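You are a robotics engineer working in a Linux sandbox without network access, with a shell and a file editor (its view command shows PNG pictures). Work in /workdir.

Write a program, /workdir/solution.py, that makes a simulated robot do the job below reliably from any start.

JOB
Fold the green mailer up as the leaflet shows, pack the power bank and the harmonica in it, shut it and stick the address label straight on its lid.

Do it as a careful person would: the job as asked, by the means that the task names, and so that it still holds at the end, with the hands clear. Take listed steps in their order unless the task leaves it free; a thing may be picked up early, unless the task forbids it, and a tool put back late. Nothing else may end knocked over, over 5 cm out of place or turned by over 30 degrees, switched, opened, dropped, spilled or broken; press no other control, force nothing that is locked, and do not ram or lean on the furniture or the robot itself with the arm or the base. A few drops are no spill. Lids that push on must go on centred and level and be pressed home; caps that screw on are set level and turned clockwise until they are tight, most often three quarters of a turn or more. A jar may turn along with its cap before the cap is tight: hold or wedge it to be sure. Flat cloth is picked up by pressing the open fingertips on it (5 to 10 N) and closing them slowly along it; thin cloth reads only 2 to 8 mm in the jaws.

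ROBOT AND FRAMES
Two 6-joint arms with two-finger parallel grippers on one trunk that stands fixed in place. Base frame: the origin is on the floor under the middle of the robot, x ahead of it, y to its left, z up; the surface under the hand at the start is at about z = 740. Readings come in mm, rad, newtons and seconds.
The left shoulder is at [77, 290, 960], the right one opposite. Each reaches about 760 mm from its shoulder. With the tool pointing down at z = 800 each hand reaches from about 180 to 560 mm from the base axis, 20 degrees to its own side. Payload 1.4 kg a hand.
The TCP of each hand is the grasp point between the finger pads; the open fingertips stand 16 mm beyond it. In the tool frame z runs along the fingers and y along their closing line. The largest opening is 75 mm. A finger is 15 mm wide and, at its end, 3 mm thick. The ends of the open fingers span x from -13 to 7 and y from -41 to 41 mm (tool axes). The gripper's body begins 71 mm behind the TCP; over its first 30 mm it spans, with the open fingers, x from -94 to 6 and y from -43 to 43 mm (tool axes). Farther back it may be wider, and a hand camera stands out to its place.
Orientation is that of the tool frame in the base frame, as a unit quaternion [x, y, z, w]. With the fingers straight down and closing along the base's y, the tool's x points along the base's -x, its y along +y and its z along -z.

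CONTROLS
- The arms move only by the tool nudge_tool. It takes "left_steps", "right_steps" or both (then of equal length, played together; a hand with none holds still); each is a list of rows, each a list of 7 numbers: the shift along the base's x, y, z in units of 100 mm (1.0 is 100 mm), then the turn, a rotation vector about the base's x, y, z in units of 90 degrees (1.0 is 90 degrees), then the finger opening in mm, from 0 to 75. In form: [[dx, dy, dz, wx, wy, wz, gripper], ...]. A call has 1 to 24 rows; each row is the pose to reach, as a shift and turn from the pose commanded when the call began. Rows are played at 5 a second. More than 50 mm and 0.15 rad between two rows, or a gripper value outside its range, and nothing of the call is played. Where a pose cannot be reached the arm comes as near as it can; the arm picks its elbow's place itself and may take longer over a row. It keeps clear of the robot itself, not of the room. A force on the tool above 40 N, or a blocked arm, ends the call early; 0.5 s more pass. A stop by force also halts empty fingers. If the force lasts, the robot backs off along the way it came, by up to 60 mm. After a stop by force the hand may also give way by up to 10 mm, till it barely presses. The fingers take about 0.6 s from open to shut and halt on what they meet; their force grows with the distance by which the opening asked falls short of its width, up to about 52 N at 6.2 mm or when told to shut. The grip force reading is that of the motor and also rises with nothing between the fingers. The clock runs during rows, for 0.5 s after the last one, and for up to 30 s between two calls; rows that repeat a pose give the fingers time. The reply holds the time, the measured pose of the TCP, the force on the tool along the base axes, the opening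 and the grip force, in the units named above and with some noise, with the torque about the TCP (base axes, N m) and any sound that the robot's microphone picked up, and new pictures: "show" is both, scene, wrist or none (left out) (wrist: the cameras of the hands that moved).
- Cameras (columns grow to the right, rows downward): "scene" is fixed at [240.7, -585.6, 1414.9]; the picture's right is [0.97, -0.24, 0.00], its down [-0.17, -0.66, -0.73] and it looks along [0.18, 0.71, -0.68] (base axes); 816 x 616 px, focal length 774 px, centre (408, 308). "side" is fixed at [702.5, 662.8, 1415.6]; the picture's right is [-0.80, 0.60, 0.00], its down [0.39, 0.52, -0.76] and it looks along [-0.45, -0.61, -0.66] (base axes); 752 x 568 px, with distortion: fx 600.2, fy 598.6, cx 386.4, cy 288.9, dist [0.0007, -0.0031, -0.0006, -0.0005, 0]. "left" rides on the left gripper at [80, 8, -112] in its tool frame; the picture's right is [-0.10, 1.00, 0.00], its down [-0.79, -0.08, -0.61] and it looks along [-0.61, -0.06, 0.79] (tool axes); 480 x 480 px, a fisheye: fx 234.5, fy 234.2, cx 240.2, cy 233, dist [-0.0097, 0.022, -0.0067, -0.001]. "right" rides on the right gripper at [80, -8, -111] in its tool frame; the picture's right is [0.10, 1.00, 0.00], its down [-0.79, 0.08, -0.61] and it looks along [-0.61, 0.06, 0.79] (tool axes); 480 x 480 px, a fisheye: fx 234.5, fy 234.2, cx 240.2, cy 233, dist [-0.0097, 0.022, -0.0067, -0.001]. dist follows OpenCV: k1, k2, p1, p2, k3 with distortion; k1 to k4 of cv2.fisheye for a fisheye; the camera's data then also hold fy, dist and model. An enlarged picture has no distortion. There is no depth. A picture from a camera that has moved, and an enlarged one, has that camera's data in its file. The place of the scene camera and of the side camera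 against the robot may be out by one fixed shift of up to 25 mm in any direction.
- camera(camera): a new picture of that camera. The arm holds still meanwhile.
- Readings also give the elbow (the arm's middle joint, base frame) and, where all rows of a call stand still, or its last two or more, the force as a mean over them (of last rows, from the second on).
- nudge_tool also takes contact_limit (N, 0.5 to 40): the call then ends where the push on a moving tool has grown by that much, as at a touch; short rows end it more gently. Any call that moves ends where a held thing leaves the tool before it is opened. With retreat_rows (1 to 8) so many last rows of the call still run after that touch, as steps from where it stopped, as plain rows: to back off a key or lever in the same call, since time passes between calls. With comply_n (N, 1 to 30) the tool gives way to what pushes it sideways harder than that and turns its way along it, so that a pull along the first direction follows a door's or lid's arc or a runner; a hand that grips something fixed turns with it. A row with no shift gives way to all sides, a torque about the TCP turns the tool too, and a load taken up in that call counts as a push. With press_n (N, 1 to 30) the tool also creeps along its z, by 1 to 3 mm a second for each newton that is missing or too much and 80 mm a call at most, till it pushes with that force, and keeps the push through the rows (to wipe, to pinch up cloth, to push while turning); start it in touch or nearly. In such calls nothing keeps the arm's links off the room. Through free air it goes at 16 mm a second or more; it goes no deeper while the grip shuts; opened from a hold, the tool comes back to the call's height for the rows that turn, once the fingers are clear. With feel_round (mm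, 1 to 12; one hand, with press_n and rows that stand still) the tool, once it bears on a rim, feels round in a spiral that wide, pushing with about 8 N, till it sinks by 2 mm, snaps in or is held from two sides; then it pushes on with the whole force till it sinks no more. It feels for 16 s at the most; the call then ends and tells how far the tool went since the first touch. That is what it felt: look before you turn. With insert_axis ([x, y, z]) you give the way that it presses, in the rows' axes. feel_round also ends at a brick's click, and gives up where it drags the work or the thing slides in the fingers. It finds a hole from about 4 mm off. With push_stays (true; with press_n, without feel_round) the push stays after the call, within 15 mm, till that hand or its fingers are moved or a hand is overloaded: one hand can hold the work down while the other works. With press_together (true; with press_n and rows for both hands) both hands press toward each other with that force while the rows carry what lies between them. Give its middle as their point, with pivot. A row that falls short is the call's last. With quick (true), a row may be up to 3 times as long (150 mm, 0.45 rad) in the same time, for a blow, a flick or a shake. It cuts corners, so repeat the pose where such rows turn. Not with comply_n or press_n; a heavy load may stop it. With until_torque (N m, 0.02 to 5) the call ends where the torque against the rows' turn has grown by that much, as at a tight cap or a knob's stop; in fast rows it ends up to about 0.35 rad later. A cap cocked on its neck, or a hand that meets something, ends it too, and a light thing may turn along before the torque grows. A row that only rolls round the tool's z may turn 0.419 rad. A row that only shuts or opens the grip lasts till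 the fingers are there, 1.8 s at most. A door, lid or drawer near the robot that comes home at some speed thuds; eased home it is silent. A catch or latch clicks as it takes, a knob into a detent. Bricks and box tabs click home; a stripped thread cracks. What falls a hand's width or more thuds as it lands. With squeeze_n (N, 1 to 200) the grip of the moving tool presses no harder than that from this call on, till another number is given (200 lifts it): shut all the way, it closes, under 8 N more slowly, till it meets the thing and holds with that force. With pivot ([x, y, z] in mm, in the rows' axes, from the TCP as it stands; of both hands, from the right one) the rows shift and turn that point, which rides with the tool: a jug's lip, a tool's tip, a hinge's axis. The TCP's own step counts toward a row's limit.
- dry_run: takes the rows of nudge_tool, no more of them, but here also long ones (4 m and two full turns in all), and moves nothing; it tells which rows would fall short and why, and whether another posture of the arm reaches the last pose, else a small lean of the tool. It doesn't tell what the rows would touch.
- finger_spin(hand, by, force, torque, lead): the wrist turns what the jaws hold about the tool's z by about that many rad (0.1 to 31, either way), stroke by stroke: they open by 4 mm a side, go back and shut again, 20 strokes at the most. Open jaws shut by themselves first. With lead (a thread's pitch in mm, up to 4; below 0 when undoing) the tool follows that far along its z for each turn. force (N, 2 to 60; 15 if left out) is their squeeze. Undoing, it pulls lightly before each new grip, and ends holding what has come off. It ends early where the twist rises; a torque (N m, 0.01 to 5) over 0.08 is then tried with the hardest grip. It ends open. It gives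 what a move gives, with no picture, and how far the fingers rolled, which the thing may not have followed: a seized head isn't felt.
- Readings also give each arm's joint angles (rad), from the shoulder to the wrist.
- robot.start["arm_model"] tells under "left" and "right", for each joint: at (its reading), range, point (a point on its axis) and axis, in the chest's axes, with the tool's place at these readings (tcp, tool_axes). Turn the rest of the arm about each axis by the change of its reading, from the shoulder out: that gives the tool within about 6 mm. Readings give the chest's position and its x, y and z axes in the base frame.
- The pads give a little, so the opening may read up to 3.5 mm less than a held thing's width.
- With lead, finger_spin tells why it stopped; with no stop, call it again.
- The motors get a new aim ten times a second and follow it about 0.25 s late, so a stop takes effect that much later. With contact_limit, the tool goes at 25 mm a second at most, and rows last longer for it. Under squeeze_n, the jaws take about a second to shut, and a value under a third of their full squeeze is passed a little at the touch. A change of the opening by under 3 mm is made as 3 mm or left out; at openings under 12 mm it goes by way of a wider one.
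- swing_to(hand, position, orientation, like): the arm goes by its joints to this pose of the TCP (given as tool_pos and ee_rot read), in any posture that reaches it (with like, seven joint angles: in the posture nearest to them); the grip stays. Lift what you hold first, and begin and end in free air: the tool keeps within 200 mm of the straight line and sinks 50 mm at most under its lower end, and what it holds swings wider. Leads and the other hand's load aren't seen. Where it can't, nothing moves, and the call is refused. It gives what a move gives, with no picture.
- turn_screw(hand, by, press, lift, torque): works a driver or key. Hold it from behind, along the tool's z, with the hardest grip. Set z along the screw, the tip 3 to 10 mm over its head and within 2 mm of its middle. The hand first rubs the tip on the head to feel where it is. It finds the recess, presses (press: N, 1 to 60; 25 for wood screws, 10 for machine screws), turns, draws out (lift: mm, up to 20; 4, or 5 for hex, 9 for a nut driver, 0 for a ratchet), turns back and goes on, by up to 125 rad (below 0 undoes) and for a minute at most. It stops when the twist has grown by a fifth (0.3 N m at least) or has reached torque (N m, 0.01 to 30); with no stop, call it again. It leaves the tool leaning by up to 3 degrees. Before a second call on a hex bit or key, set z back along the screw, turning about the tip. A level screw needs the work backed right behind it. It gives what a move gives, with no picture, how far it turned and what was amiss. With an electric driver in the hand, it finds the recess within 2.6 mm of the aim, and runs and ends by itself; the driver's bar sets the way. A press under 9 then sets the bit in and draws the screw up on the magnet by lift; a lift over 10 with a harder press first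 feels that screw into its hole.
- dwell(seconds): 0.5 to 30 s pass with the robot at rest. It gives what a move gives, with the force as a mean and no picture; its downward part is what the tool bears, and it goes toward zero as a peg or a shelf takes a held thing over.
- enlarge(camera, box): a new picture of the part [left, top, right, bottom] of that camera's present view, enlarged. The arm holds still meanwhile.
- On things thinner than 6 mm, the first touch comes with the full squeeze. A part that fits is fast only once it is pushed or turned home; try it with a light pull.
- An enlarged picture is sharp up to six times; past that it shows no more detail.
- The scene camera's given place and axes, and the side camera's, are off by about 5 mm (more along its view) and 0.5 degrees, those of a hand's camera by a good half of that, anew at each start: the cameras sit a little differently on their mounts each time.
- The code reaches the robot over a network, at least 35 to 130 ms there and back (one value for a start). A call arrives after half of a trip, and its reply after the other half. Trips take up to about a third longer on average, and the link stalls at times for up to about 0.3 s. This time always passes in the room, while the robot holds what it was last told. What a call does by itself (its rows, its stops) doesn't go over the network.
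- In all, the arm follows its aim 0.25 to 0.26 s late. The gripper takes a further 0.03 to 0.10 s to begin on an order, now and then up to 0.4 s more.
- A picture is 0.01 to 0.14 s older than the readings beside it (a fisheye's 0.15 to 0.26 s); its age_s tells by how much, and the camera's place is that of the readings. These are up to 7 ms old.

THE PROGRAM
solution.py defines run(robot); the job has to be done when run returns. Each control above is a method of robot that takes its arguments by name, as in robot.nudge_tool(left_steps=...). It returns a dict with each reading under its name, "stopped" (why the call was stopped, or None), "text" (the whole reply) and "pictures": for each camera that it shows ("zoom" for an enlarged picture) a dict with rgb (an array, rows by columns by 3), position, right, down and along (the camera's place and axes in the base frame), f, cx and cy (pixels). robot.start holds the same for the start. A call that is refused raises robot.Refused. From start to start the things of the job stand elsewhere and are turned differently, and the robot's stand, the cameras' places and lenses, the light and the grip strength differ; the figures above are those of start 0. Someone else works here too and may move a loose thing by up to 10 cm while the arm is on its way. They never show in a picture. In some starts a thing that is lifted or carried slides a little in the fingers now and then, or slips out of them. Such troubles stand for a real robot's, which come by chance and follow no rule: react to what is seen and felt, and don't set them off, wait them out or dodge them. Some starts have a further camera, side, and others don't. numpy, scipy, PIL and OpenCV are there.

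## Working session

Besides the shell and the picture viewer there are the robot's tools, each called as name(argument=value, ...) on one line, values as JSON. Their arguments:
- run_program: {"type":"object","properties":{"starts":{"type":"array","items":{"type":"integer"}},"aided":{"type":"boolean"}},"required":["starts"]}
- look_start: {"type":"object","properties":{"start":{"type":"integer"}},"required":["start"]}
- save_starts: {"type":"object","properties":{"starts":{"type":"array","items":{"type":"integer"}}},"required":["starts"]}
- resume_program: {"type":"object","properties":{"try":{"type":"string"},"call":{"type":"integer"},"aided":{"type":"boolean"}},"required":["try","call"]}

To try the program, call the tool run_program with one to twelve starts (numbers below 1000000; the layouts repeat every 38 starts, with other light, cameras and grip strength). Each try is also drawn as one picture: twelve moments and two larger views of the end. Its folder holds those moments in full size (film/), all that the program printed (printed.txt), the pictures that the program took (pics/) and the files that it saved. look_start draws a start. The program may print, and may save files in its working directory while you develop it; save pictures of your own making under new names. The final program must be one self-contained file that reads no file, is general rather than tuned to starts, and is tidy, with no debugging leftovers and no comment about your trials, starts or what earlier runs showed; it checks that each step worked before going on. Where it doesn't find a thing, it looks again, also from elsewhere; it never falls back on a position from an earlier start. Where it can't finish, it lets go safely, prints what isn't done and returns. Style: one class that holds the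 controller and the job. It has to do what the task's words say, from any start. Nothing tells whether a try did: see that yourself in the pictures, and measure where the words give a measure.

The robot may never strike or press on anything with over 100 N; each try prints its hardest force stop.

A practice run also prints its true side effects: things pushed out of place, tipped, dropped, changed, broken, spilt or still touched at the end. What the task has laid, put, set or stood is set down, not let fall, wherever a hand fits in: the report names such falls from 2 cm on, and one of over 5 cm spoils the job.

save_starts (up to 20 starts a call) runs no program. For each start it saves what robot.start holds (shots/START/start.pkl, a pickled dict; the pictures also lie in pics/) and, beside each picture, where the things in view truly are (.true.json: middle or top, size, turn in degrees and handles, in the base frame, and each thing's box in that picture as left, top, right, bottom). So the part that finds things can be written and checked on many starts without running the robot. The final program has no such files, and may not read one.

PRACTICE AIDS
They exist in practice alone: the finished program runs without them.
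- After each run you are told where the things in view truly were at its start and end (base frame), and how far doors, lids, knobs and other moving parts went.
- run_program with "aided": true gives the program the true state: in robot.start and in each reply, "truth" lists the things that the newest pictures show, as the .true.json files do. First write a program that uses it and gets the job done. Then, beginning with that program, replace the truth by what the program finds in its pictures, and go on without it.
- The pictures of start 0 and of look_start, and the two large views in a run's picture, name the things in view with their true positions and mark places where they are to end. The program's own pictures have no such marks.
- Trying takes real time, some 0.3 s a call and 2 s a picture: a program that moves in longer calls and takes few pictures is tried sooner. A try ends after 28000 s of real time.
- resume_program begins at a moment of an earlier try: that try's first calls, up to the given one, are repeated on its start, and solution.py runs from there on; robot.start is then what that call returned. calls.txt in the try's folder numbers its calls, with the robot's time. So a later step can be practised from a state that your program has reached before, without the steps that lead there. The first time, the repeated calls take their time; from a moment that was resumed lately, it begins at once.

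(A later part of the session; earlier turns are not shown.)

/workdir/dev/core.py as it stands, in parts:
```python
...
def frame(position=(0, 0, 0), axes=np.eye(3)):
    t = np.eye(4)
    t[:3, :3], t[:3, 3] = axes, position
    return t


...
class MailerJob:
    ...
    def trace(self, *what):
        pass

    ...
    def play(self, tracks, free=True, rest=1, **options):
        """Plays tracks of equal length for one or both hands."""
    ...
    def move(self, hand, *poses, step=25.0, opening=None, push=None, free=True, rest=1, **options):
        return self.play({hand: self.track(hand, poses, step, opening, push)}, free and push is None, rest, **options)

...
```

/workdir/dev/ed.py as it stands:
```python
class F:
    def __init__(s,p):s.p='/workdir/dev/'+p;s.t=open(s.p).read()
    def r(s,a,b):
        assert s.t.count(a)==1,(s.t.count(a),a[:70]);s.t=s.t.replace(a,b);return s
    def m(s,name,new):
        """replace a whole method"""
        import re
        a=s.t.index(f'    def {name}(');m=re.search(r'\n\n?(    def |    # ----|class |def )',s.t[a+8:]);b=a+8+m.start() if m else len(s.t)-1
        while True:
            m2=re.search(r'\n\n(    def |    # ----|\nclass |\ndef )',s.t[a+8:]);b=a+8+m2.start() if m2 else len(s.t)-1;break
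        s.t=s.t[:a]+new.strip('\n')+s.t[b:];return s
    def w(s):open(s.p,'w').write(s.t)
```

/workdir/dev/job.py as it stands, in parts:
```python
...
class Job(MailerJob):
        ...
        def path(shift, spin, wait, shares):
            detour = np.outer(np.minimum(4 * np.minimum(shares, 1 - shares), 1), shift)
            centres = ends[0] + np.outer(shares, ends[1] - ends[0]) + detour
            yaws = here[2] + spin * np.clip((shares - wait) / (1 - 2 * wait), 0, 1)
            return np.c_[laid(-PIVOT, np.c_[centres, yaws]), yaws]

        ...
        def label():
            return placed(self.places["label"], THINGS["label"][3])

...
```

```bash
cd /workdir/dev; cat stub.py; cat devrun.py; sed -n 444,492p core.py; sed -n 547,590p core.py
```

```text
import sys
sys.path.insert(0,'/workdir/dev')
import devrun
def run(robot):devrun.go(robot,'see')
import sys,pickle,traceback,os
import job
from job import *
from devtools import *
KEEP=('hand','grip','lens','rgb','read','joints','way')
def slim(v):return {k:v[k] for k in KEEP}
def brief(f):return str({k.replace('right ','R').replace('left ','L'):round(v) for k,v in f.items() if abs(v)>1.4 and not(abs(v-90)<5.5 and k not in('lid','tuck') and 'wing' not in k)}).replace("'","").replace(' ','')
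def true_box(reply):
    T=truth(reply);b=T.get('green mailer');A=[]
    for t in T.values():
        if 'pivot' in t:
            k=list(folds({'truth':[t]}))[0]
            if PANELS[k][0]=='base':A.append((PANELS[k][1][:2],t['pivot'][:2]))
    if b:A.append(([0,0],b['centre'][:2]))
    if len(A)<2:return np.r_[b['centre'][:2],b['yaw']] if b else None
    a=np.array([x for x,_ in A],float);c=np.array([x for _,x in A],float);am,cm=a.mean(0),c.mean(0);a-=am;c-=cm
    y=np.degrees(np.arctan2((a[:,0]*c[:,1]-a[:,1]*c[:,0]).sum(),(a*c).sum()))
    if b:y=b['yaw']+np.clip(wrapped(y-b['yaw']),-.5,.5);return np.r_[b['centre'][:2],y]
    return np.r_[cm-laid(am,[0,0,y]),y]
class D(Job):
    mode='sync';stop=None;looks=[]
    def log(s,*a):
        with open('log.txt','a') as f:print(*a,file=f)
    def trace(s,tag,hand,*a):
        if not isinstance(s.robot,Counter):return
        if tag=='TROUBLE':a=[str(sys.exc_info()[1])]
        if tag in('SOUND','NOTE') and not a:return
        a=[x if isinstance(x,(str,list,tuple)) else np.round(x,2 if np.ndim(x)==0 else 1) for x in a]
        if tag=='STEP':
            s.step=a[0];s.save()
            if s.stop and s.stop in a[0]:raise SystemExit
        if hand is None:return s.log(f'#{s.robot.n} t{s.reply["t"]:.0f}',tag,*a)
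        f=brief(folds(s.reply));b=truth(s.reply).get('green mailer')
        if b:
            d=apply(inverse(s.box()),b['centre']);d=(round(d[0]),round(d[1]),round(wrapped(b['yaw']-s.state[58])),round(b['tilt']))
            if max(map(abs,d))>1:f+=f' box{d}'
        s.log(f'#{s.robot.n}' if tag else '   ',tag,*a,'err',s.local(hand)-s.local(hand,s.goal[hand][:3,3]),f)
    def save(s):
        d={k:v for k,v in s.__dict__.items() if k!='robot' and not callable(v)};d['views']=[{'hand':v['hand']} for v in s.views]
        pickle.dump((s.robot.n,d),open(f'ck_{s.robot.n}.pkl','wb'))
    def look(s,hand):
        v=Job.look(s,hand);s.reply=dict(s.reply,truth=s.robot.last.get('truth',[]));os.makedirs('v',exist_ok=True);s.looks=s.looks[-1:]+[s.reply['truth']]
        pickle.dump(dict(slim(dict(v,grip=s.grip[hand])),state=s.state,seen=s.seen,spread=s.spread,holder=s.holder,places=s.places,colour=getattr(s,'table_colour',0),other=(s.joints[OTHER[hand]],s.grip[OTHER[hand]]),truth=s.reply['truth'],step=getattr(s,'step','')),open(f'v/{s.robot.n}.pkl','wb'));return v
    def fit_mailer(s,*a):
        s.counts=[];s.share=Job.fit_mailer(s,*a);return s.share
    def absorb(s,*a):
        n=Job.absorb(s,*a);s.counts=getattr(s,'counts',[])+[n];return n
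    def find_blank(s,view):
        b=true_box(s.reply)
        if s.mode in('sync','fix') and not s.views and b is not None:
            share,place=s.match_blank(view);s.state[BOX_AT]=b;s.spread[BOX_AT,BOX_AT]=np.diag([.1,.1,.01]);s.views.append(view)
            g=s.state.copy();g[BOX_AT]=[*place[:2],b[2]+wrapped(place[2]-b[2])];return s.absorb(view,(14,10,7,5,3,2.5,2.5),g)>40
        r=Job.find_blank(s,view)
        s.log('  blank',r,*([] if b is None else ['err',np.r_[(s.state[BOX_AT]-b)[:2],wrapped(s.state[58]-b[2])]]));return r
    def sight(s,hand,name):
        r=Job.sight(s,hand,name);t=truth(s.reply).get(name.replace('label','address label'));p=s.places[name]
        s.log('  sight',name,r and round(r,1),t and np.r_[p[:2]-t['centre'][:2],wrapped(2*(p[2]-t['yaw']))/2]);return r
    def see(s):
        if s.mode!='sync':
            s.looks=[];old=s.state[BOX_AT].copy();Job.see(s);f={};b=None
            for t in s.looks:f.update(folds({'truth':t}));c=true_box({'truth':t});b=b if c is None else c
            e=None if b is None else np.r_[(s.state[BOX_AT]-b)[:2],wrapped(s.state[58]-b[2])]
            mine={k:s.fold(k) for k in FOLD_AT};bad={k:v for k,v in f.items() if abs(s.fold(k)-v)>5 and not(s.holder[0] and k.startswith(s.holder[0]))}
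            s.log(f'#{s.robot.n} see',s.state[BOX_AT],'moved',s.state[BOX_AT]-old,brief(mine),f'{s.share:.2f}',s.counts,'ERR',e,'TRUE'+str({k:round(v) for k,v in bad.items()}) if bad else '')
            if s.mode=='fix':
                for k,v in bad.items():
                    if abs(s.fold(k)-v)>15 and k.split()[-1] not in('top','inner'):s.state[FOLD_AT[k]]=s.seen[FOLD_AT[k]]=v;s.log('FIXED',k)
            return
        f={};b=None
        for h in HANDS:
            if h!=s.holder[0]:
                s.look(h);f.update(folds(s.reply));c=true_box(s.reply);b=b if c is None else c
        old=s.state[BOX_AT].copy()
        for k,v in f.items():s.state[FOLD_AT[k]]=v
        if b is not None:s.state[BOX_AT]=[*b[:2],old[2]+wrapped(b[2]-old[2])]
        s.log(f'#{s.robot.n} see',s.state[BOX_AT],'moved',s.state[BOX_AT]-old,brief(f))
def go(robot,mode='sync',stop=None,ck=None,then=None):
    if ck:J=restore(D,robot,ck)
    else:J=D(robot);dev(J)
    J.mode,J.stop=mode,stop
    try:
        if then:then(J)
        else:J.run()
    except SystemExit:print('stopped at',stop)
    except Exception:J.log(traceback.format_exc());print(traceback.format_exc()[-300:])
    J.save();J.log('END',J.robot.n,J.reply['t'])
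            raise Unfinished(f"the {hand} hand has no room at {np.round(pose[:3, 3])}")
        return pose

    def call(self, control, **arguments):
        try:
            return self.note(getattr(self.robot, control)(**arguments))
        except self.robot.Refused as refusal:
            raise Unfinished(f"the robot refused a move ({refusal})") from None

    def note(self, reply):
        if "left_tool_pos" in reply:
            self.reply = reply
            heard = [line for line in reply.get("text", "").split("\n") if line.startswith("heard")]
            self.clicks += sum(line.count("click") for line in heard)
            self.trace("SOUND", None, *heard)
            for hand in HANDS:
                self.joints[hand] = np.array(reply[f"{hand}_joint angles"])[JOINTS]
        return reply

    def learn_lag(self, hand):
        """Updates how far each joint rests behind its aim, from a move through free air."""
        for j in np.nonzero(abs(self.way[hand]) > 0.99)[0]:
            row = np.array([1, self.way[hand][j]])
            spread = self.lag_spread[hand][j] + np.diag([0.08, 0.04]) ** 2 * FRICTION[j] ** 2
            gain = spread @ row / (row @ spread @ row + (0.15 * FRICTION[j]) ** 2)
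            surprise = self.aim[hand][j] - self.joints[hand][j] - row @ self.lag[hand][j]
            self.lag[hand][j] += gain * np.clip(surprise, -FRICTION[j], FRICTION[j])
            self.lag_spread[hand][j] = spread - np.outer(gain, row @ spread)

    def aims(self, hand, track):
        """The motors' aims and ways along a track of (fingertip pose, opening, push), with friction made up for."""
        q, way, result = self.joints[hand], self.way[hand], []
        limits = self.model[hand]["range"]
        for pose, opening, push in track:
            new, miss = self.motors_for(hand, self.leaned_clear(hand, pose, opening), q)
            if miss > 10:
                raise Unfinished(f"the {hand} hand cannot reach {np.round(pose[:3, 3])}")
            way = np.clip(way + (new - q) / (0.1 * DEG), -1, 1)
            q = new
            aim = q + self.lag[hand][:, 0] + (self.lag[hand][:, 1] + self.state[ARM_AT[hand]][6:12] * DEG) * way
            if push is not None:
                tool, points, axes = self.chain(hand, q)
                levers = np.cross(axes, apply(tool, TIP) - points)
                give = levers @ push / STIFFNESS
                aim = aim + give / max(np.linalg.norm(give @ np.cross(axes, tool[:3, 3] - points)) / 104, 1)
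            result.append((np.clip(aim, limits[:, 0] + 0.01, limits[:, 1] - 0.01), way, opening))
        return result

    def play(self, tracks, free=True, rest=1, **options):
    def track(self, hand, poses, step, opening=None, push=None):
        """Even steps through some poses that keep off the shoulder. In a wide turn the joints lead the hand."""
        def rounded(pose, least):
            out = (pose[:3, 3] - shoulder) * [1, 1, 0]
            return frame(unit(out) * max(least - np.linalg.norm(out), 0)) @ pose

        opening, shoulder = self.grip[hand] if opening is None else opening, self.model[hand]["point"][0]
        result, last = [], self.goal[hand]
        for pose in poses:
            stops, least = [pose], min(320, *(np.linalg.norm(end[:2, 3] - shoulder[:2]) for end in (last, pose)))
            if angle_between(last, pose) > 60 * DEG:
                first, _ = self.motors_for(hand, last, self.joints[hand])
                way = self.motors_for(hand, pose, first)[0] - first
                stops[:0] = [frame(blend(last, pose, s)[:3, 3], self.chain(hand, first + s * way)[0][:3, :3]) for s in (0.25, 0.5, 0.75)]
            for stop in stops:
                count = max(np.linalg.norm(stop[:3, 3] - last[:3, 3]) / step, angle_between(last, stop) / min(0.12, step / 100), 1)
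                shares = np.linspace(0, 1, int(np.ceil(count)) + 1)[1:]
                result += [(rounded(blend(last, stop, share), least), opening, push) for share in shares]
                last = stop
        return result

    def move(self, hand, *poses, step=25.0, opening=None, push=None, free=True, rest=1, **options):
        return self.play({hand: self.track(hand, poses, step, opening, push)}, free and push is None, rest, **options)

    def settle(self, hand, within=1.0):
        """Corrects what is left of the way to the goal."""
        for _ in range(3):
            if np.linalg.norm(self.tip(hand)[:3, 3] - self.goal[hand][:3, 3]) < within:
                break
            self.move(hand, self.goal[hand])

    def swing(self, hand, tip):
        """Goes to a pose in free air by the joints, which also makes the commanded pose known."""
        q, _ = self.motors_for(hand, tip, self.joints[hand])
        pose = self.chain(hand, q)[0]
        before = self.joints[hand]
        self.call("swing_to", hand=hand, position=pose[:3, 3].tolist(), like=np.insert(q, 2, 0).tolist(),
                  orientation=Rotation.from_matrix(pose[:3, :3]).as_quat().tolist())
        self.command[hand], self.aim[hand], self.goal[hand] = pose, q, tip
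        self.way[hand] = np.clip((self.joints[hand] - before) / (0.1 * DEG), -1, 1)

    # ---- pictures

    def view_of(self, hand, picture):
```

```bash
cd /workdir/dev; sed -n 692,722p job.py; cat > /tmp/e.py <<'EOF'
import sys;sys.path.insert(0,'/workdir/dev')
from ed import F
F('job.py').r('''            self.play({hand: [(pinch @ frame([0, 0, z]), opening, None)
                              for z, opening in ((1, 30), (1, 24), (0, 16), (-2, 8), (-3, 0), (-3, 0), (-3, 0))]}, False)
''','''            try:
                self.play({hand: [(pinch @ frame([0, 0, z]), opening, None)
                                  for z, opening in ((1, 30), (1, 24), (0, 16), (-2, 8), (-3, 0), (-3, 0), (-3, 0))]}, False)
            except Unfinished:
                self.trace("TROUBLE", None)
                pinch = frame(label()[:3, :3] @ [0, -4, 2]) @ pinch
                self.move(hand, pinch @ frame([0, 0, -3]), opening=0, rest=3, free=False)
''').w()
EOF
python /tmp/e.py; sed -n 1065,1105p job.py; grep -h "label pinched\|label grip\|at label" ../runs/07[26]_start*/log.txt | cut -c1-140 | head -50
```

```text
    def front_grip(self, hand, angle=90.0):
        pose = self.at(hand, (62, -58.9, 42), 0, 38) if self.boxed else self.at(hand, (60, -58.9, 36), 0, 23)
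        return self.riding("front", pose, {"front": 90}, {"front": angle})

    def take(self, hand, pose, opening=36, thickest=8):
        """Takes a panel between the fingers, and tells whether they hold it."""
        self.move(hand, frame(UP * 30) @ pose @ frame([0, 0, -45]), opening=opening)
        self.move(hand, pose @ frame([0, 0, -40]), step=15)
        self.settle(hand, 2)
        self.move(hand, pose, step=10)
        self.play({hand: [(pose, opening * share, None) for share in (0.7, 0.45, 0.2, 0, 0, 0)]}, False)
        self.trace("taken", hand, self.reply[f"{hand}_opening"])
        return 1 < self.reply[f"{hand}_opening"] < thickest

    def drop(self, hand):
        """Opens the fingers where they are and draws them back."""
        self.ease(hand)
        self.move(hand, self.goal[hand], opening=np.clip(self.reply[f"{hand}_opening"] + 12, 30, 75), rest=2, free=False, squeeze_n=200)
        self.move(hand, self.goal[hand] @ frame([0, 0, -60]), step=12)

    def take_front(self, hand):
        """Takes the front wall between the fingers and sets it upright."""
        if not self.take(hand, self.front_grip(hand, self.fold("front"))):
            raise Unfinished("the front wall is not between the fingers")
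        self.state[FOLD_AT["front"]] = 89
        self.set_down(hand)

    def set_down(self, hand, force=14):
        grip = self.front_grip(hand, 89)
        self.play({hand: self.track(hand, [grip], 6) + [(grip, 0, -force * share * UP) for share in (0.3, 0.6, 1)]}, False)
        self.load[hand] = force
    def take_label(self, hand, slope, flip):
        """Pinches the label's free end and peels the label off its feeder."""
        def label():
            return placed(self.places["label"], THINGS["label"][3])

        over = self.upright(hand, apply(label(), [0, 15, 95]))
        self.move(hand, frame(UP * 20) @ over, over, opening=60, rest=2)
        unseen = self.sight(hand, "label") is None
        if unseen:
            self.search("label")
        self.move(hand, frame(UP * 25) @ self.label_pinch(label(), slope, flip, z=1) @ frame([0, 0, -60]), opening=38, rest=2)
        if self.sight(hand, "label") is None and unseen:
            raise Unfinished("the label is not on its feeder")
        feeder = self.obstacles.pop("feeder")
        try:
            pinch = self.label_pinch(label(), slope, flip, z=1)
            self.move(hand, pinch @ frame([0, 0, -30]), step=12)
            self.settle(hand)
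            self.move(hand, pinch @ frame([0, 0, 1]), step=8)
            self.settle(hand)
            self.trace("at label", hand)
            try:
                self.play({hand: [(pinch @ frame([0, 0, z]), opening, None)
                                  for z, opening in ((1, 30), (1, 24), (0, 16), (-2, 8), (-3, 0), (-3, 0), (-3, 0))]}, False)
            except Unfinished:
                self.trace("TROUBLE", None)
                pinch = frame(label()[:3, :3] @ [0, -4, 2]) @ pinch
                self.move(hand, pinch @ frame([0, 0, -3]), opening=0, rest=3, free=False)
            openings = [self.call("dwell", seconds=0.5)[f"{hand}_opening"] for _ in range(5)]
            self.trace("label pinched", hand, openings)
            if np.mean(openings) < 0.1:
                self.move(hand, self.goal[hand], opening=38, rest=2, free=False)
                self.move(hand, pinch @ frame([0, 0, -60]), step=10)
                raise Unfinished("the label is not between the fingers")
            self.move(hand, frame(label()[:3, :3] @ [0, 29, 62]) @ pinch @ frame([0, 0, -3]), step=4, free=False)
            self.move(hand, frame(UP * 35) @ self.goal[hand], free=False)
            self.trace("label peeled", hand, self.reply[f"{hand}_opening"])
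        finally:
            self.obstacles["feeder"] = feeder

    def stick_label(self, hand):
#662 t1183 label grip 50 0
#671 at label err [-0.5  0.6  0.6] {Lwing:93,lid:92,tuck:88} box(4, 1, 0, 0)
#672 label pinched 0.6 err [2.7 1.8 8.4] {Lwing:93,lid:92,tuck:88} box(4, 1, 0, 0)
#685 t1182 label grip 56 0
#697 at label err [ 3.2 -2.1 -1.5] {Lwing:95,lid:92,tuck:88} box(2, -17, -1, 0)
#698 label pinched 0.4 err [6.8 1.8 7.8] {Lwing:95,lid:92,tuck:88} box(2, -17, -1, 0)
#716 t1280 label grip 38 1
#751 at label err [-2.9 -2.1 -1.4] {Lwing:93,lid:92,tuck:88} box(3, 5, 0, 0)
#752 label pinched 0.2 err [-2.4  2.8  4.3] {Lwing:93,lid:92,tuck:88} box(3, 5, 0, 0)
#700 t1233 label grip 50 0
#710 at label err [ 0.7 -0.1  0.2] {Lwing:91,lid:92,tuck:88} box(0, 12, 0, 0)
#711 label pinched 0.3 err [1.7 5.0 5.0] {Lwing:91,lid:92,tuck:88} box(0, 12, 0, 0)
#677 t1180 label grip 50 0
#689 at label err [ 0.2 -0.0  0.1] {Lwing:93,lid:92} box(1, -5, 0, 0)
#690 label pinched 0.4 err [0.2 1.7 4.0] {Lwing:93,lid:92} box(1, -5, 0, 0)
#653 t1199 label grip 50 0
#665 at label err [-0.1  1.0  1.1] {Lwing:94,lid:92,tuck:88} box(2, 0, 0, 0)
#666 label pinched 0.3 err [1.1 1.1 6.3] {Lwing:94,lid:92,tuck:88} box(2, 0, 0, 0)
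#733 t1331 label grip 44 0
#744 at label err [-0.2 -0.7  0.1] {Lwing:94,lid:92,tuck:88}
#745 label pinched 0.3 err [0.6 2.1 7.2] {Lwing:94,lid:92,tuck:88}
#697 t1248 label grip 50 0
#706 at label err [ 0.8 -0.4  0.1] {Lwing:93,lid:91,tuck:88}
#707 label pinched 0.3 err [-0.3  4.3 11.2] {Lwing:93,lid:91,tuck:88}
#711 t1254 label grip 50 0
#727 t1282 label grip 38 1
#767 at label err [ 8.4  7.7 17.8] {Lwing:95,lid:91,tuck:89} box(-5, -5, 0, 0)
#768 label pinched 0.0 err [-3.7 -2.8 -0.7] {Lwing:95,lid:91,tuck:89} box(-5, -5, 0, 0)
#832 t1464 label grip 38 1
#844 at label err [-3.6 -2.2 -2.5] {Lwing:95,lid:91,tuck:88} box(-6, -5, 0, 0)
#845 label pinched 0.3 err [-1.1  0.9  5.6] {Lwing:95,lid:91,tuck:88} box(-6, -5, 0, 0)
#683 t1187 label grip 50 0
#695 at label err [-1.4  0.4  0.5] {Rwing:92,Lwing:92,lid:92} box(0, -18, 0, 0)
#696 label pinched 0.2 err [0.7 4.4 6.7] {Rwing:92,Lwing:92,lid:92} box(0, -18, 0, 0)
#736 t1352 label grip 50 1
#767 at label err [0.4 0.3 0.7] {Lwing:94,lid:92,tuck:88} box(3, -2, 0, 0)
#768 label pinched 0.2 err [0.1 6.0 4.4] {Lwing:94,lid:92,tuck:88} box(3, -2, 0, 0)
#1016 t1807 label grip 62 0
#1027 at label err [0.9 0.1 0.4] {Lwing:93,lid:92,tuck:88} box(-2, -5, 1, 0)
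#1042 t1850 label grip 62 0
#1063 t1890 label grip 38 0
```

```bash
cd /workdir/dev; export OMP_NUM_THREADS=1 OPENBLAS_NUM_THREADS=1; grep -n "0, -4, 2" job.py; (timeout 550 python m3.py 067_start132 > /tmp/m3a.txt 2>&1 &); timeout 550 python m3.py 072_start162 > /tmp/m3b.txt 2>&1; tail -12 /tmp/m3a.txt | cut -c1-200; echo; tail -12 /tmp/m3b.txt | cut -c1-200
```

```text
1091:                pinch = frame(label()[:3, :3] @ [0, -4, 2]) @ pinch

  fold_wing:931 l:tuck -3 ([-48,14,-54],[61,60,106])
  fold_wing:928 r:right wing -4 ([-27,4,-28],[127,81,105])
  fold_wing:929 r:lid -3 ([-48,-16,-54],[62,58,106])
  fold_wing:931 r:tuck -3 ([-48,-14,-54],[61,60,106])
  fold_tuck:904 r:lid -8 ([-11,-8,-45],[55,107,144])
  fold_tuck:904 r:tuck -4 ([-8,-6,-36],[55,96,155])
  fold_tuck:904 r:right wing -9 ([-4,12,-95],[55,107,144])
  fold_tuck:904 r:lid -12 ([-6,-12,-62],[55,120,129])
  shut:997 r:tuck -4 ([2,-4,-28],[5,45,78])
  shut:1014 r:tuck -10 ([-4,-10,-54],[12,-56,72])
  shut:1020 r:lid -8 ([-2,-8,-45],[5,39,71])
The mailer is folded, packed, shut and labelled.
```

```bash
cd /workdir/dev; export OMP_NUM_THREADS=1 OPENBLAS_NUM_THREADS=1; tail -5 /tmp/m3a.txt | cut -c1-200; echo; timeout 400 python m2.py 4 2>&1 | tail -3 | cut -c1-200; cat p10.py | head -40
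```

```text
  shut:997 r:tuck -4 ([2,-4,-28],[5,45,78])
  shut:1014 r:tuck -10 ([-4,-10,-54],[12,-56,72])
  shut:1020 r:lid -8 ([-2,-8,-45],[5,39,71])
  take_label:1081 r:platform -132 [569,-342,104]
The mailer is folded, packed, shut and labelled.

  shut:1020 r:lid -8 ([-2,-8,-45],[5,39,71])
  take_label:1071 reach -5 ('r',[443,86,190])
The mailer is folded, packed, shut and labelled.
from c1 import *
from multiprocessing import Pool
def f(r):
    J,V,t=test(r);J.trace=lambda *a:0
    if 'feeder' not in J.obstacles:J.places['label']=np.array([65.,-614,-162]);J.obstacles['feeder']=(placed(J.places['label'])@frame([0,29,30]),np.array([68,78,53.0]))
    J.plan();return r,t,J.first,{k:v for k,v in J.sites.items()}
with Pool(2) as p:R=p.map(f,RUNS)
pickle.dump(R,open(sys.argv[1],'wb'))
import re
print('label',sorted(float(re.search(r'lab ([\d.-]+)',r[1])[1]) for r in R)[:14]);print([r[1] for r in R if 'BAD' in r[1]])
if len(sys.argv)>2:
    for a,b in zip(pickle.load(open(sys.argv[2],'rb')),R):
        d={k:(a[3][k].astype(int).tolist(),b[3][k].astype(int).tolist()) for k in a[3] if abs((a[3][k]-b[3][k])*[1,1,4]).max()>11}
        if d or a[2]!=b[2]:print(a[0],a[2][0],b[2][0],str(d).replace(' ',''))
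```

```bash
cd /workdir/dev; cp core.py core_v15.py; cp job.py job_v15.py; cp stub.py ../solution.py
```

```text
(no output)
```

run_program(starts=[208,246], aided=true)

```text
start 208: the program ran to its end; ended at 1466 s after 814 calls; force stops 0; side effects: none; picture: runs/077_start208/film.png
truly, at the start (base frame, mm): green mailer middle [287.0, -328.0, 741.0], turned 53.0 degrees; power bank middle [445.0, 79.0, 749.0], turned -107.0 degrees; green mailer inside top [284.0, -325.0, 743.0], turned 53.0 degrees; harmonica middle [309.0, 44.0, 749.0], turned -133.0 degrees; address label middle [65.0, -614.0, 815.0], turned -162.0 degrees; green mailer right lid wing middle [217.0, -131.0, 741.0], turned to 0.0 degrees (shut 90.0, open 0.0); green mailer right back ear middle [295.0, -175.0, 741.0], turned to 0.0 degrees (shut 90.0, open 0.0); green mailer front wall middle [357.0, -381.0, 741.0], turned to 0.0 degrees (shut 90.0, open 0.0); green mailer back wall middle [217.0, -274.0, 741.0], turned to -0.0 degrees (shut 90.0, open 0.0); green mailer right inner wall middle [407.0, -172.0, 741.0], turned to 0.0 degrees (shut 90.0, open 0.0); green mailer left outer wall middle [206.0, -433.0, 741.0], turned to -0.0 degrees (shut 90.0, open 0.0); green mailer right wall top middle [387.0, -197.0, 741.0], turned to 0.0 degrees (shut 90.0, open 0.0); green mailer right outer wall middle [368.0, -222.0, 741.0], turned to -0.0 degrees (shut 90.0, open 0.0); green mailer left front ear middle [279.0, -480.0, 741.0], turned to -0.0 degrees (shut 90.0, open 0.0); green mailer left back ear middle [141.0, -375.0, 741.0], turned to 0.0 degrees (shut 90.0, open 0.0); green mailer right front ear middle [432.0, -280.0, 741.0], turned to -0.0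 degrees (shut 90.0, open 0.0)
truly, at the end (base frame, mm): green mailer middle [381.0, -2.0, 741.0], turned -89.0 degrees; power bank middle [380.0, 37.0, 752.0], turned -179.0 degrees; harmonica middle [384.0, -37.0, 752.0], turned -134.0 degrees; address label middle [384.0, -26.0, 799.0], turned -90.0 degrees; green mailer left wall top middle [379.0, 98.0, 799.0], turned to 92.5 degrees (shut 90.0, open 0.0); green mailer right wall top middle [383.0, -102.0, 799.0], turned to 94.4 degrees (shut 90.0, open 0.0); green mailer left front ear middle [346.0, 97.0, 769.0], turned to 89.5 degrees (shut 90.0, open 0.0); green mailer left outer wall middle [379.0, 102.0, 771.0], turned to 89.5 degrees (shut 90.0, open 0.0); green mailer right front ear middle [350.0, -103.0, 769.0], turned to 89.5 degrees (shut 90.0, open 0.0); green mailer right outer wall middle [383.0, -105.0, 771.0], turned to 89.5 degrees (shut 90.0, open 0.0); green mailer left inner wall middle [379.0, 94.0, 771.0], turned to 86.8 degrees (shut 90.0, open 0.0); green mailer left lid wing middle [379.0, 89.0, 776.0], turned to 93.5 degrees (shut 90.0, open 0.0); green mailer right inner wall middle [383.0, -98.0, 770.0], turned to 84.8 degrees (shut 90.0, open 0.0); green mailer right lid wing middle [383.0, -93.0, 776.0], turned to 93.0 degrees (shut 90.0, open 0.0); green mailer left back ear middle [411.0, 99.0, 769.0], turned to 89.5 degrees (shut 90.0, open 0.0); green mailer right back ear middle [415.0, -101.0, 769.0], turned to 89.5 degrees (shut 90.0, open 0.0)
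truly, parts that move: green mailer right lid wing turns from 90 (shut) to 0 (open) degrees: 0 at the start, -6.1 to 170.4 on the way, 93 at the end; green mailer right back ear turns from 90 (shut) to 0 (open) degrees: 0 at the start, -50.5 to 164.7 on the way, 89.5 at the end; green mailer front wall turns from 90 (shut) to 0 (open) degrees: 0 at the start, 0 to 158.1 on the way, 89.4 at the end; green mailer back wall turns from 90 (shut) to 0 (open) degrees: -0 at the start, -0 to 154.3 on the way, 91 at the end; green mailer right inner wall turns from 90 (shut) to 0 (open) degrees: 0 at the start, 0 to 105.3 on the way, 84.8 at the end; green mailer left outer wall turns from 90 (shut) to 0 (open) degrees: -0 at the start, -4.7 to 90.5 on the way, 89.5 at the end; green mailer right wall top turns from 90 (shut) to 0 (open) degrees: 0 at the start, 0 to 99.7 on the way, 94.4 at the end; green mailer right outer wall turns from 90 (shut) to 0 (open) degrees: -0 at the start, -0 to 90.4 on the way, 89.5 at the end
The mailer is folded, packed, shut and labelled.

start 246: the program ran to its end; ended at 723 s after 365 calls; force stops 0; side effects: none; picture: runs/077_start246/film.png
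truly, at the start (base frame, mm): green mailer middle [287.0, -328.0, 741.0], turned 53.0 degrees; power bank middle [445.0, 79.0, 749.0], turned -107.0 degrees; green mailer inside top [284.0, -325.0, 743.0], turned 53.0 degrees; harmonica middle [309.0, 44.0, 749.0], turned -133.0 degrees; address label middle [65.0, -614.0, 815.0], turned -162.0 degrees; green mailer front wall middle [357.0, -381.0, 741.0], turned to 0.0 degrees (shut 90.0, open 0.0); green mailer left front ear middle [279.0, -480.0, 741.0], turned to -0.0 degrees (shut 90.0, open 0.0); green mailer right lid wing middle [217.0, -131.0, 741.0], turned to 0.0 degrees (shut 90.0, open 0.0); green mailer left outer wall middle [206.0, -433.0, 741.0], turned to -0.0 degrees (shut 90.0, open 0.0); green mailer right back ear middle [295.0, -175.0, 741.0], turned to 0.0 degrees (shut 90.0, open 0.0); green mailer left wall top middle [187.0, -458.0, 741.0], turned to 0.0 degrees (shut 90.0, open 0.0); green mailer back wall middle [217.0, -274.0, 741.0], turned to -0.0 degrees (shut 90.0, open 0.0); green mailer right front ear middle [432.0, -280.0, 741.0], turned to -0.0 degrees (shut 90.0, open 0.0); green mailer right outer wall middle [368.0, -222.0, 741.0], turned to -0.0 degrees (shut 90.0, open 0.0); green mailer left back ear middle [141.0, -375.0, 741.0], turned to 0.0 degrees (shut 90.0, open 0.0); green mailer left inner wall middle [167.0, -484.0, 741.0], turned to 0.0 degrees (shut 90.0, open 0.0)
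truly, at the end (base frame, mm): green mailer middle [393.0, 22.0, 741.0], turned -93.0 degrees; power bank middle [349.0, -557.0, 749.0], turned -136.0 degrees; green mailer inside top [397.0, 22.0, 743.0], turned -93.0 degrees; harmonica middle [286.0, -660.0, 749.0], turned 90.0 degrees; address label middle [65.0, -614.0, 815.0], turned -162.0 degrees; green mailer left front ear middle [326.0, 146.0, 770.0], turned to -35.2 degrees (shut 90.0, open 0.0); green mailer left inner wall middle [402.0, 218.0, 742.0], turned to 0.2 degrees (shut 90.0, open 0.0); green mailer right inner wall middle [383.0, -175.0, 743.0], turned to 0.4 degrees (shut 90.0, open 0.0); green mailer left wall top middle [401.0, 186.0, 742.0], turned to -0.2 degrees (shut 90.0, open 0.0); green mailer right wall top middle [385.0, -143.0, 742.0], turned to 0.4 degrees (shut 90.0, open 0.0); green mailer right front ear middle [314.0, -96.0, 770.0], turned to -35.2 degrees (shut 90.0, open 0.0); green mailer left outer wall middle [399.0, 154.0, 742.0], turned to 0.0 degrees (shut 90.0, open 0.0); green mailer right outer wall middle [386.0, -111.0, 742.0], turned to 0.6 degrees (shut 90.0, open 0.0); green mailer left back ear middle [477.0, 143.0, 763.0], turned to 16.2 degrees (shut 90.0, open 0.0); green mailer right back ear middle [469.0, -108.0, 757.0], turned to -0.0 degrees (shut 90.0, open 0.0); mailer leaflet middle [629.0, -355.0, 873.0], turned -128.0 degrees
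truly, parts that move: green mailer front wall turns from 90 (shut) to 0 (open) degrees: 0 at the start, 0 to 157.4 on the way, 92.4 at the end; green mailer left front ear turns from 90 (shut) to 0 (open) degrees: -0 at the start, -66.5 to 0.1 on the way, -35.2 at the end; green mailer right lid wing turns from 90 (shut) to 0 (open) degrees: 0 at the start, 0 to 4.7 on the way, 1.3 at the end; green mailer left outer wall turns from 90 (shut) to 0 (open) degrees: -0 at the start, -2.7 to 2.1 on the way, 0 at the end; green mailer right back ear turns from 90 (shut) to 0 (open) degrees: 0 at the start, 0 to 0.1 on the way, -0 at the end; green mailer left wall top turns from 90 (shut) to 0 (open) degrees: 0 at the start, -0.5 to 0.1 on the way, -0.2 at the end; green mailer back wall turns from 90 (shut) to 0 (open) degrees: -0 at the start, -0.1 to 86.3 on the way, 33.7 at the end; green mailer right front ear turns from 90 (shut) to 0 (open) degrees: -0 at the start, -66.5 to -0 on the way, -35.2 at the end
Trying again to crease the back wall.
Trying again to crease the back wall.
Stopped: could not crease the back wall. Not done: folding its front and back, folding its sides, packing, shutting the lid, labelling.
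```

```bash
cd /workdir/runs/077_start246; tail -60 log.txt | cut -c1-230
```

```text
     97.0 -3.39 2.84 err [  8.3  -2.6 -11.0] {Lwing:53,Lbackear:16,lid:5} box(-2, -5, -1, 0)
#228 swept err [  8.3  -2.6 -11.0] {Lwing:53,Lbackear:16,lid:5} box(-2, -5, -1, 0)
#232 see [366.3 -50.1 -88.6] moved [ 1.8 -0.8 -0.9] {front:2,back:40,lid:-2,Rbackear:1,Router:2,Rtop:-2,Lfrontear:-2,Lbackear:17,Lwing:18} 0.96 [130] ERR [ 7.3 -2.1  0.1] 
#232 t461 STEP raise the front wall
#238 see [365.4 -49.6 -88.8] moved [-0.9  0.5 -0.2] {front:1,back:40,lid:-2,Lbackear:16,Lwing:23} 0.86 [149, 174] ERR [ 6.4 -1.6 -0.1] TRUE{'back': 70}
#245 tipped err [ 1.9 -1.7  1.8] {Lwing:25,back:36,Lbackear:16,front:69} box(-2, 7, 0, 36)
#249 taken 3.2 err [-0.4  3.3  2.1] {Lwing:25,front:21,back:33,Lbackear:16} box(-2, 5, 0, 33)
#253 turned err [-2.4  7.4  1.6] {front:111,back:35} box(-5, 5, -1, 0)
#261 see [399.4  19.5 -92.9] moved [-0.6 -0.5  0.1] {front:56,back:35,Rfrontear:-2,Rwing:-1,Lbackear:16,Lwing:23} 0.85 [141, 134] ERR [ 6.4 -0.5 -0.1] TRUE{'back': 62, 'front': 76}
#261 t525 STEP crease the front wall
#269 see [399.7  19.6 -93.0] moved [ 0.3  0.1 -0.2] {front:56,back:35,Rfrontear:-2,Lbackear:16,Lwing:23} 0.79 [116] ERR [ 6.7 -0.4 -0.2] 
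     51.84 -0.6 0.5 err [ 1.3  1.2 -0.6] {front:56,back:34,Lbackear:16,Lwing:25} box(0, -7, 0, 0)
     69.7 4.22 0.39 err [ 1.6 -3.1 -3.8] {back:34,front:65,Lbackear:16,Lwing:25} box(0, -7, 0, 0)
     87.56 4.59 1.15 err [ 1.9 -4.4 -3.7] {back:34,front:82,Lbackear:16,Lwing:25} box(0, -7, 0, 0)
     105.42 3.24 1.98 err [ 1.0 -3.7 -1.2] {back:34,front:100,Lbackear:16,Lwing:25} box(0, -7, 0, 0)
     123.28 2.42 2.56 err [ 0.6 -3.5 -0.9] {back:34,front:118,Lbackear:16,Lwing:25} box(0, -7, 0, 0)
     141.14 2.83 3.0 err [ 1.0 -4.3  0.2] {Rfrontear:-2,front:136,back:34,Lbackear:16,Lfrontear:-2} box(0, -7, 0, 0)
     159.0 8.51 3.51 err [ 1.5 -8.3  5.9] {Rfrontear:-21,front:145,back:34,Lbackear:16,Lfrontear:-21} box(0, -7, 0, 0)
     159.0 6.45 5.04 err [ 1.9 -7.0  4.2] {Rfrontear:-30,front:148,back:34,Lbackear:16,Lfrontear:-30} box(0, -7, 0, 0)
     159.0 4.96 6.2 err [ 2.5 -6.3  2.9] {Rfrontear:-36,front:149,back:34,Lbackear:16,Lfrontear:-36} box(0, -7, 0, 0)
     159.0 2.71 7.09 err [ 2.2 -5.2  0.9] {Rfrontear:-49,front:153,back:34,Lbackear:16,Lfrontear:-49} box(0, -7, 0, 0)
     159.0 0.83 7.58 err [ 2.2 -4.3 -0.8] {Rfrontear:-58,front:155,back:34,Lbackear:16,Lfrontear:-58} box(0, -7, 0, 0)
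#283 swept err [ 2.1 -3.5 -2.2] {Rfrontear:-66,front:157,back:34,Lbackear:16,Lfrontear:-66} box(0, -7, 0, 0)
#287 see [400.4  20.2 -92.8] moved [0.7 0.6 0.3] {back:34,Rfrontear:-32,Lfrontear:-34,Lbackear:16,Lwing:23} 0.80 [148] ERR [7.4 0.2 0.1] 
#287 t573 STEP crease the back wall
#293 see [400.1  19.3 -92.8] moved [-0.3 -0.9 -0.0] {back:34,Rfrontear:-33,Router:-2,Rtop:2,Rinner:1,Lfrontear:-33,Lbackear:16,Linner:2,Lwing:23} 0.86 [195, 173] ERR [ 7.1 -0.7 -0.0] TRUE{'back': 62}
#301 see [400.0  20.5 -92.7] moved [-0.1  1.2  0.1] {back:33,tuck:-2,Rfrontear:-34,Rbackear:-2,Rtop:2,Rwing:-2,Lfrontear:-33,Lbackear:16,Linner:2,Lwing:23} 0.79 [190] ERR [7.0 0.5 0.1] TRUE{'back': 62}
     40.44 1.04 1.5 err [ 1.6 -1.3 -2.4] {Rwing:2,Louter:2,Lbackear:16,Lfrontear:-35,back:41} box(0, -8, 0, 6)
     61.4 -1.14 1.69 err [ 0.5 -3.8 -4.3] {Rwing:5,Lbackear:16,Lfrontear:-35,back:52,front:82} box(-1, -9, 0, 10)
     78.16 -7.72 1.48 err [-0.2 -9.7 -7.2] {Lfrontear:-35,Lbackear:16,back:34} box(1, -7, 0, 0)
     94.93 -2.54 0.09 err [ 0.5 -2.2 -5.4] {Lfrontear:-35,Lbackear:16,Rfrontear:-35,back:34,lid:28} box(1, -7, 0, 0)
     111.7 -2.94 0.0 err [-0.2 -1.4 -4.8] {Lfrontear:-35,Lbackear:16,Rfrontear:-35,back:62} box(1, -7, 0, 0)
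     128.47 -4.5 0.0 err [ 0.7 -2.5 -4.2] {Rfrontear:-35,Lfrontear:-35,Lbackear:16,back:34} box(1, -7, 0, 0)
     145.23 0.21 0.0 err [-0.0 -0.5  0.7] {back:34,Rfrontear:-35,Lfrontear:-35,Lbackear:16} box(1, -7, 0, 0)
     162.0 1.39 0.04 err [ 0.8 -0.0  1.5] {Rfrontear:-35,back:34,Lfrontear:-35,Lbackear:16} box(1, -7, 0, 0)
#312 swept err [0.5 0.2 1.4] {Rfrontear:-35,back:34,Lfrontear:-35,Lbackear:16} box(1, -7, 0, 0)
#319 see [400.5  19.7 -92.7] moved [ 0.5 -0.8 -0.0] {back:34,Rfrontear:-34,Rbackear:-3,Rtop:3,Lfrontear:-33,Lbackear:-24,Linner:2,Lwing:23} 0.80 [179, 190] ERR [ 7.5 -0.3  0.1] TRUE{'back': 62}
#319 t632 STEP crease the back wall
     41.09 2.4 1.5 err [ 3.3  0.7 -2.5] {Rwing:2,Louter:2,Lbackear:16,Lfrontear:-35,back:42} box(0, -8, 0, 5)
     61.93 -2.35 1.93 err [ 0.4 -4.3 -2.7] {Rwing:5,Lbackear:16,Lfrontear:-35,back:52,front:82} box(-2, -10, 0, 10)
     78.61 -5.15 1.51 err [ 0.6 -7.0 -7.1] {Louter:-3,Lbackear:16,Lfrontear:-35,back:44} box(0, -8, 0, 3)
     95.29 -4.96 0.58 err [ 1.1 -4.6 -6.3] {Lfrontear:-35,Lbackear:16,Rfrontear:-35,back:62} box(0, -8, 0, 0)
     111.97 -2.24 0.0 err [ 1.2 -0.9 -4.3] {Lfrontear:-35,Lbackear:16,Rfrontear:-35,back:62} box(0, -8, 0, 0)
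     128.64 -2.38 0.0 err [ 0.4 -1.2 -2.4] {Lfrontear:-35,Rfrontear:-35,Lbackear:16,back:34} box(0, -8, 0, 0)
     145.32 2.11 0.0 err [0.2 2.1 1.0] {back:34,Rfrontear:-35,Lfrontear:-35,Lbackear:16} box(0, -8, 0, 0)
     162.0 1.24 0.38 err [1.2 1.4 0.7] {Rfrontear:-35,back:34,Lfrontear:-35,Lbackear:16} box(0, -8, 0, 0)
#330 swept err [1.0 1.8 0.4] {back:34,Rfrontear:-35,Lfrontear:-35,Lbackear:16} box(0, -8, 0, 0)
#337 see [400.2  19.5 -92.7] moved [-0.4 -0.2  0.0] {back:35,lid:-1,Rfrontear:-37,Rbackear:-3,Router:-1,Rtop:6,Rwing:3,Lfrontear:-33,Lbackear:-24,Linner:2,Lwing:23} 0.80 [174, 185] ERR [ 7.2 -0.5  0.0] TRUE{'right top': 1, 'back':
#337 t670 STEP crease the back wall
     41.62 0.44 1.5 err [ 2.4 -0.4 -0.9] {Rwing:2,Louter:2,Lbackear:16,Lfrontear:-35,back:41} box(0, -7, 0, 6)
     62.38 -1.04 1.58 err [ 1.5 -2.6 -2.3] {Rwing:5,Lbackear:16,Lfrontear:-35,back:52,front:82} box(-1, -8, 0, 10)
     78.98 -3.67 1.39 err [ 2.0 -5.4 -6.4] {Lbackear:16,Lfrontear:-35,back:44,front:82} box(-1, -8, 0, 9)
     95.59 -4.36 0.73 err [ 1.0 -4.1 -5.7] {Lfrontear:-35,Lbackear:16,Rfrontear:-35,back:62} box(1, -7, 0, 0)
     112.19 -3.44 0.0 err [ 1.1 -2.2 -4.2] {Lfrontear:-35,Lbackear:16,Rfrontear:-35,back:62} box(1, -7, 0, 0)
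     128.79 -3.14 0.0 err [ 1.7 -2.3 -2.2] {Lfrontear:-35,Rfrontear:-35,Lbackear:16,back:34} box(1, -7, 0, 0)
     145.4 2.51 0.0 err [0.9 1.4 2.1] {back:34,Rfrontear:-35,Lfrontear:-35,Lbackear:16} box(1, -7, 0, 0)
     162.0 -0.43 0.45 err [ 2.0 -0.5 -0.3] {Rfrontear:-35,back:34,Lfrontear:-35,Lbackear:16} box(1, -7, 0, 0)
#348 swept err [ 1.6 -0.2 -0.6] {Rfrontear:-35,back:34,Lfrontear:-35,Lbackear:16} box(1, -7, 0, 0)
#355 see [400.4  18.9 -92.7] moved [ 0.3 -0.6  0.0] {back:35,lid:-2,Rfrontear:-37,Rtop:6,Rwing:3,Lfrontear:-33,Lbackear:-24,Linner:2,Lwing:23} 0.80 [178, 173] ERR [ 7.4 -0.1  0.1] TRUE{'right top': 0, 'back': 62}
END 365 722.7
```

```bash
cd /workdir/dev; sed -n 126,180p job.py; sed -n 612,676p job.py
```

```text
    def finger_pose(self, hand, point, attitude, opening, roll=0.0):
        """The hand's pose that puts the end of its lower finger's pad at a point."""
        pose = self.at(hand, point, *attitude)
        pose[:3, :3] = turn(self.box()[:3, 0] * roll * DEG) @ pose[:3, :3]
        return pose @ frame([0, opening / 2 * np.sign(pose[2, 1]), 0])

    def drive(self, hand, row, values, push, most, chunk=4, within=2):
        """Follows rows (pose, opening, way, side push), pushing along the way as hard as it takes to keep up."""
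        parts = np.array_split(values, max(1, len(values) // chunk))
        for part in parts:
            rows = [row(value) for value in part]
            for _ in range(5):
                self.play({hand: [(pose, opening, way * push + side) for pose, opening, way, side in rows]}, False, rest=0)
                behind = (rows[-1][0][:3, 3] - self.tip(hand)[:3, 3]) @ rows[-1][2]
                self.trace("", hand, part[-1], behind, push)
                if push >= most or behind < within and part is parts[-1]:
                    break
                push, rows = np.clip(push + 0.18 * behind, 0, most), rows[-1:]
                if behind < 6 and part is not parts[-1]:
                    break
        return push, behind

    def release(self, hand, row, values, push):
        """Goes back along such rows, easing the push off."""
        shares = np.clip(np.linspace(0.8, -0.3, len(values)), 0, 1)
        self.play({hand: [(pose, opening, (way * push + side) * share)
                          for (pose, opening, way, side), share in zip(map(row, values), shares)]}, False, rest=0)

    def sweep(self, hand, name, on, path, last, push, most, clear, enter=None, leave=None, wait=0):
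        """Folds a crease to an angle by pushing on the outside of a panel, and lets it spring back."""
        _, point, axis, _, _ = PANELS[name]

        def row(angle, beside=None, back=0.0):
            frames = self.folded({name: angle})
            x, y, off, *attitude = between(angle, path)
            place = apply(frames[on], [(beside or x) * SIDE[hand], y, -off])
            way = np.cross(frames[name][:3, :3] @ axis, place - apply(frames[name], point))
            pose = self.at(hand, self.local(hand, place), *attitude) @ frame([0, 0, -back])
            pose[2, 3] = max(pose[2, 3], TABLE + 5)
            return pose, 0, unit(way), 0

        first = self.fold(name) - clear
        self.move(hand, frame(UP * 70) @ row(first, enter, 10)[0], opening=0)
        self.move(hand, row(first, enter)[0], row(first)[0], step=10, free=False, rest=0)
        push, _ = self.drive(hand, row, np.linspace(first, last, int((last - first) / 4))[1:], push, most)
        if wait:
            self.call("dwell", seconds=wait)
        self.trace("swept", hand)
        self.creased(name, last - 3)
        first = self.fold(name) - clear
        self.release(hand, row, np.linspace(last, first, 12), push)
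        self.move(hand, row(first, leave)[0], row(first, leave, 60)[0], step=15, free=False)

    # ---- finding things

        self.release(hand, row, np.arange(32, 3, -7), push)
        self.move(hand, pose(175, 2), pose(190, 40), step=15, free=False)

    def sweep_back(self, hand, angle, wait=0):
        path = [(0, 120, 190, 5, -90, 54, -14), (35, 104, 190, 5, -90, 53, -12), (60, 102, 190, 5, -90, 50, -10),
                (97, 102, 190, 5, -90, 45, -4), (128, 70, 185, 5, -90, 40, -3), (144, 65, 112, 5, -90, 35, -2),
                (170, 65, 106, 5, -90, 30, 0)]
        self.sweep(hand, "back", "lid", path, angle, 1.5, 12, 14, 156, 156, wait)
        if wait:
            self.state[[FOLD_AT[f"{side} back ear"] for side in HANDS]] = -24
        else:
            self.creased(f"{hand} wing", 42)

    def start_front(self, hand, place):
        """Rocks the mailer onto its lid, takes the raised front wall, carries it to a place and turns it up."""
        other, tilt = OTHER[hand], self.fold("back")

        def on_lid(angle):
            return self.riding("back", self.at(other, (50, 150, CARD), -60, 15, -25), {"back": 0}, {"back": angle})[:3, 3]

        def pose(angle, raised=0.0):
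            c, s = np.cos(angle * DEG), np.sin(angle * DEG)
            return self.at(hand, (66, -58.9 - 32 * c, raised + 1.5 + 32 * s), 0, 0, angle - 90)

        axes = self.at(other, (0, 0, 0), -15, 20, -8)[:3, :3]
        self.move(other, frame(on_lid(tilt + 10) + 30 * UP, axes), opening=0)
        self.move(other, *[frame(on_lid(angle), axes) for angle in np.linspace(tilt + 10, 12, 4)], step=10, free=False, rest=0)
        self.press(other, frame(on_lid(0), axes), 8)
        self.trace("tipped", other)
        tilt -= 3
        pinch = self.at(hand, (66, 58.9 - 150 * np.cos(tilt * DEG), 1.5 + 150 * np.sin(tilt * DEG)), 0, 0, -32)
        taken = self.take(hand, pinch, 48, 13)
        if not taken:
            self.drop(hand)
        self.ease(other, frame(UP * 60) @ self.tip(other))
        self.ready(other)
        if not taken:
            self.hold(hand, (45, -15), PINS["middle"][1], 8, over=110)
            return self.let_go(hand)
        self.move(hand, pose(68, 50), pose(80, 22), step=8, free=False, rest=0)
        self.state[BOX_AT] = place
        self.move(hand, pose(85, 12), pose(95), pose(105), pose(115), step=8, push=-4 * UP)
        self.trace("turned", hand)
        self.creased("front", 110)
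        self.move(hand, *[pose(angle) for angle in range(105, 59, -15)], step=10, free=False)
        self.drop(hand)

    def crease_front(self, hand):
        def row(angle):
            c, s = np.cos(angle * DEG), np.sin(angle * DEG)
            attitude = between(angle, [(45, 0, 8, -40), (90, 0, 20, -32), (150, 0, 24, -22)])
            pose = self.at(hand, (62, -58.9 - 49 * c - 4 * s, 1.5 + 49 * s - 4 * c), *attitude)
            return pose, 0, self.toward(hand, [0, s, c]), 0

        first = self.fold("front") - 22
        self.move(hand, frame(self.toward(hand, [0, -18, 50])) @ row(first)[0], opening=0)
        self.move(hand, frame(self.toward(hand, [0, -18, 0])) @ row(first)[0], row(first)[0], step=10)
        push, _ = self.drive(hand, row, np.linspace(first + 4, 159, 28), 0.5, 11)
        self.call("dwell", seconds=5)
        self.trace("swept", hand)
        self.creased("front", 160)
        self.state[[FOLD_AT[f"{side} front ear"] for side in HANDS]] = -34
        self.release(hand, row, np.arange(150, 65, -8), push)
        self.move(hand, frame(UP * 60) @ self.goal[hand], step=15)
```

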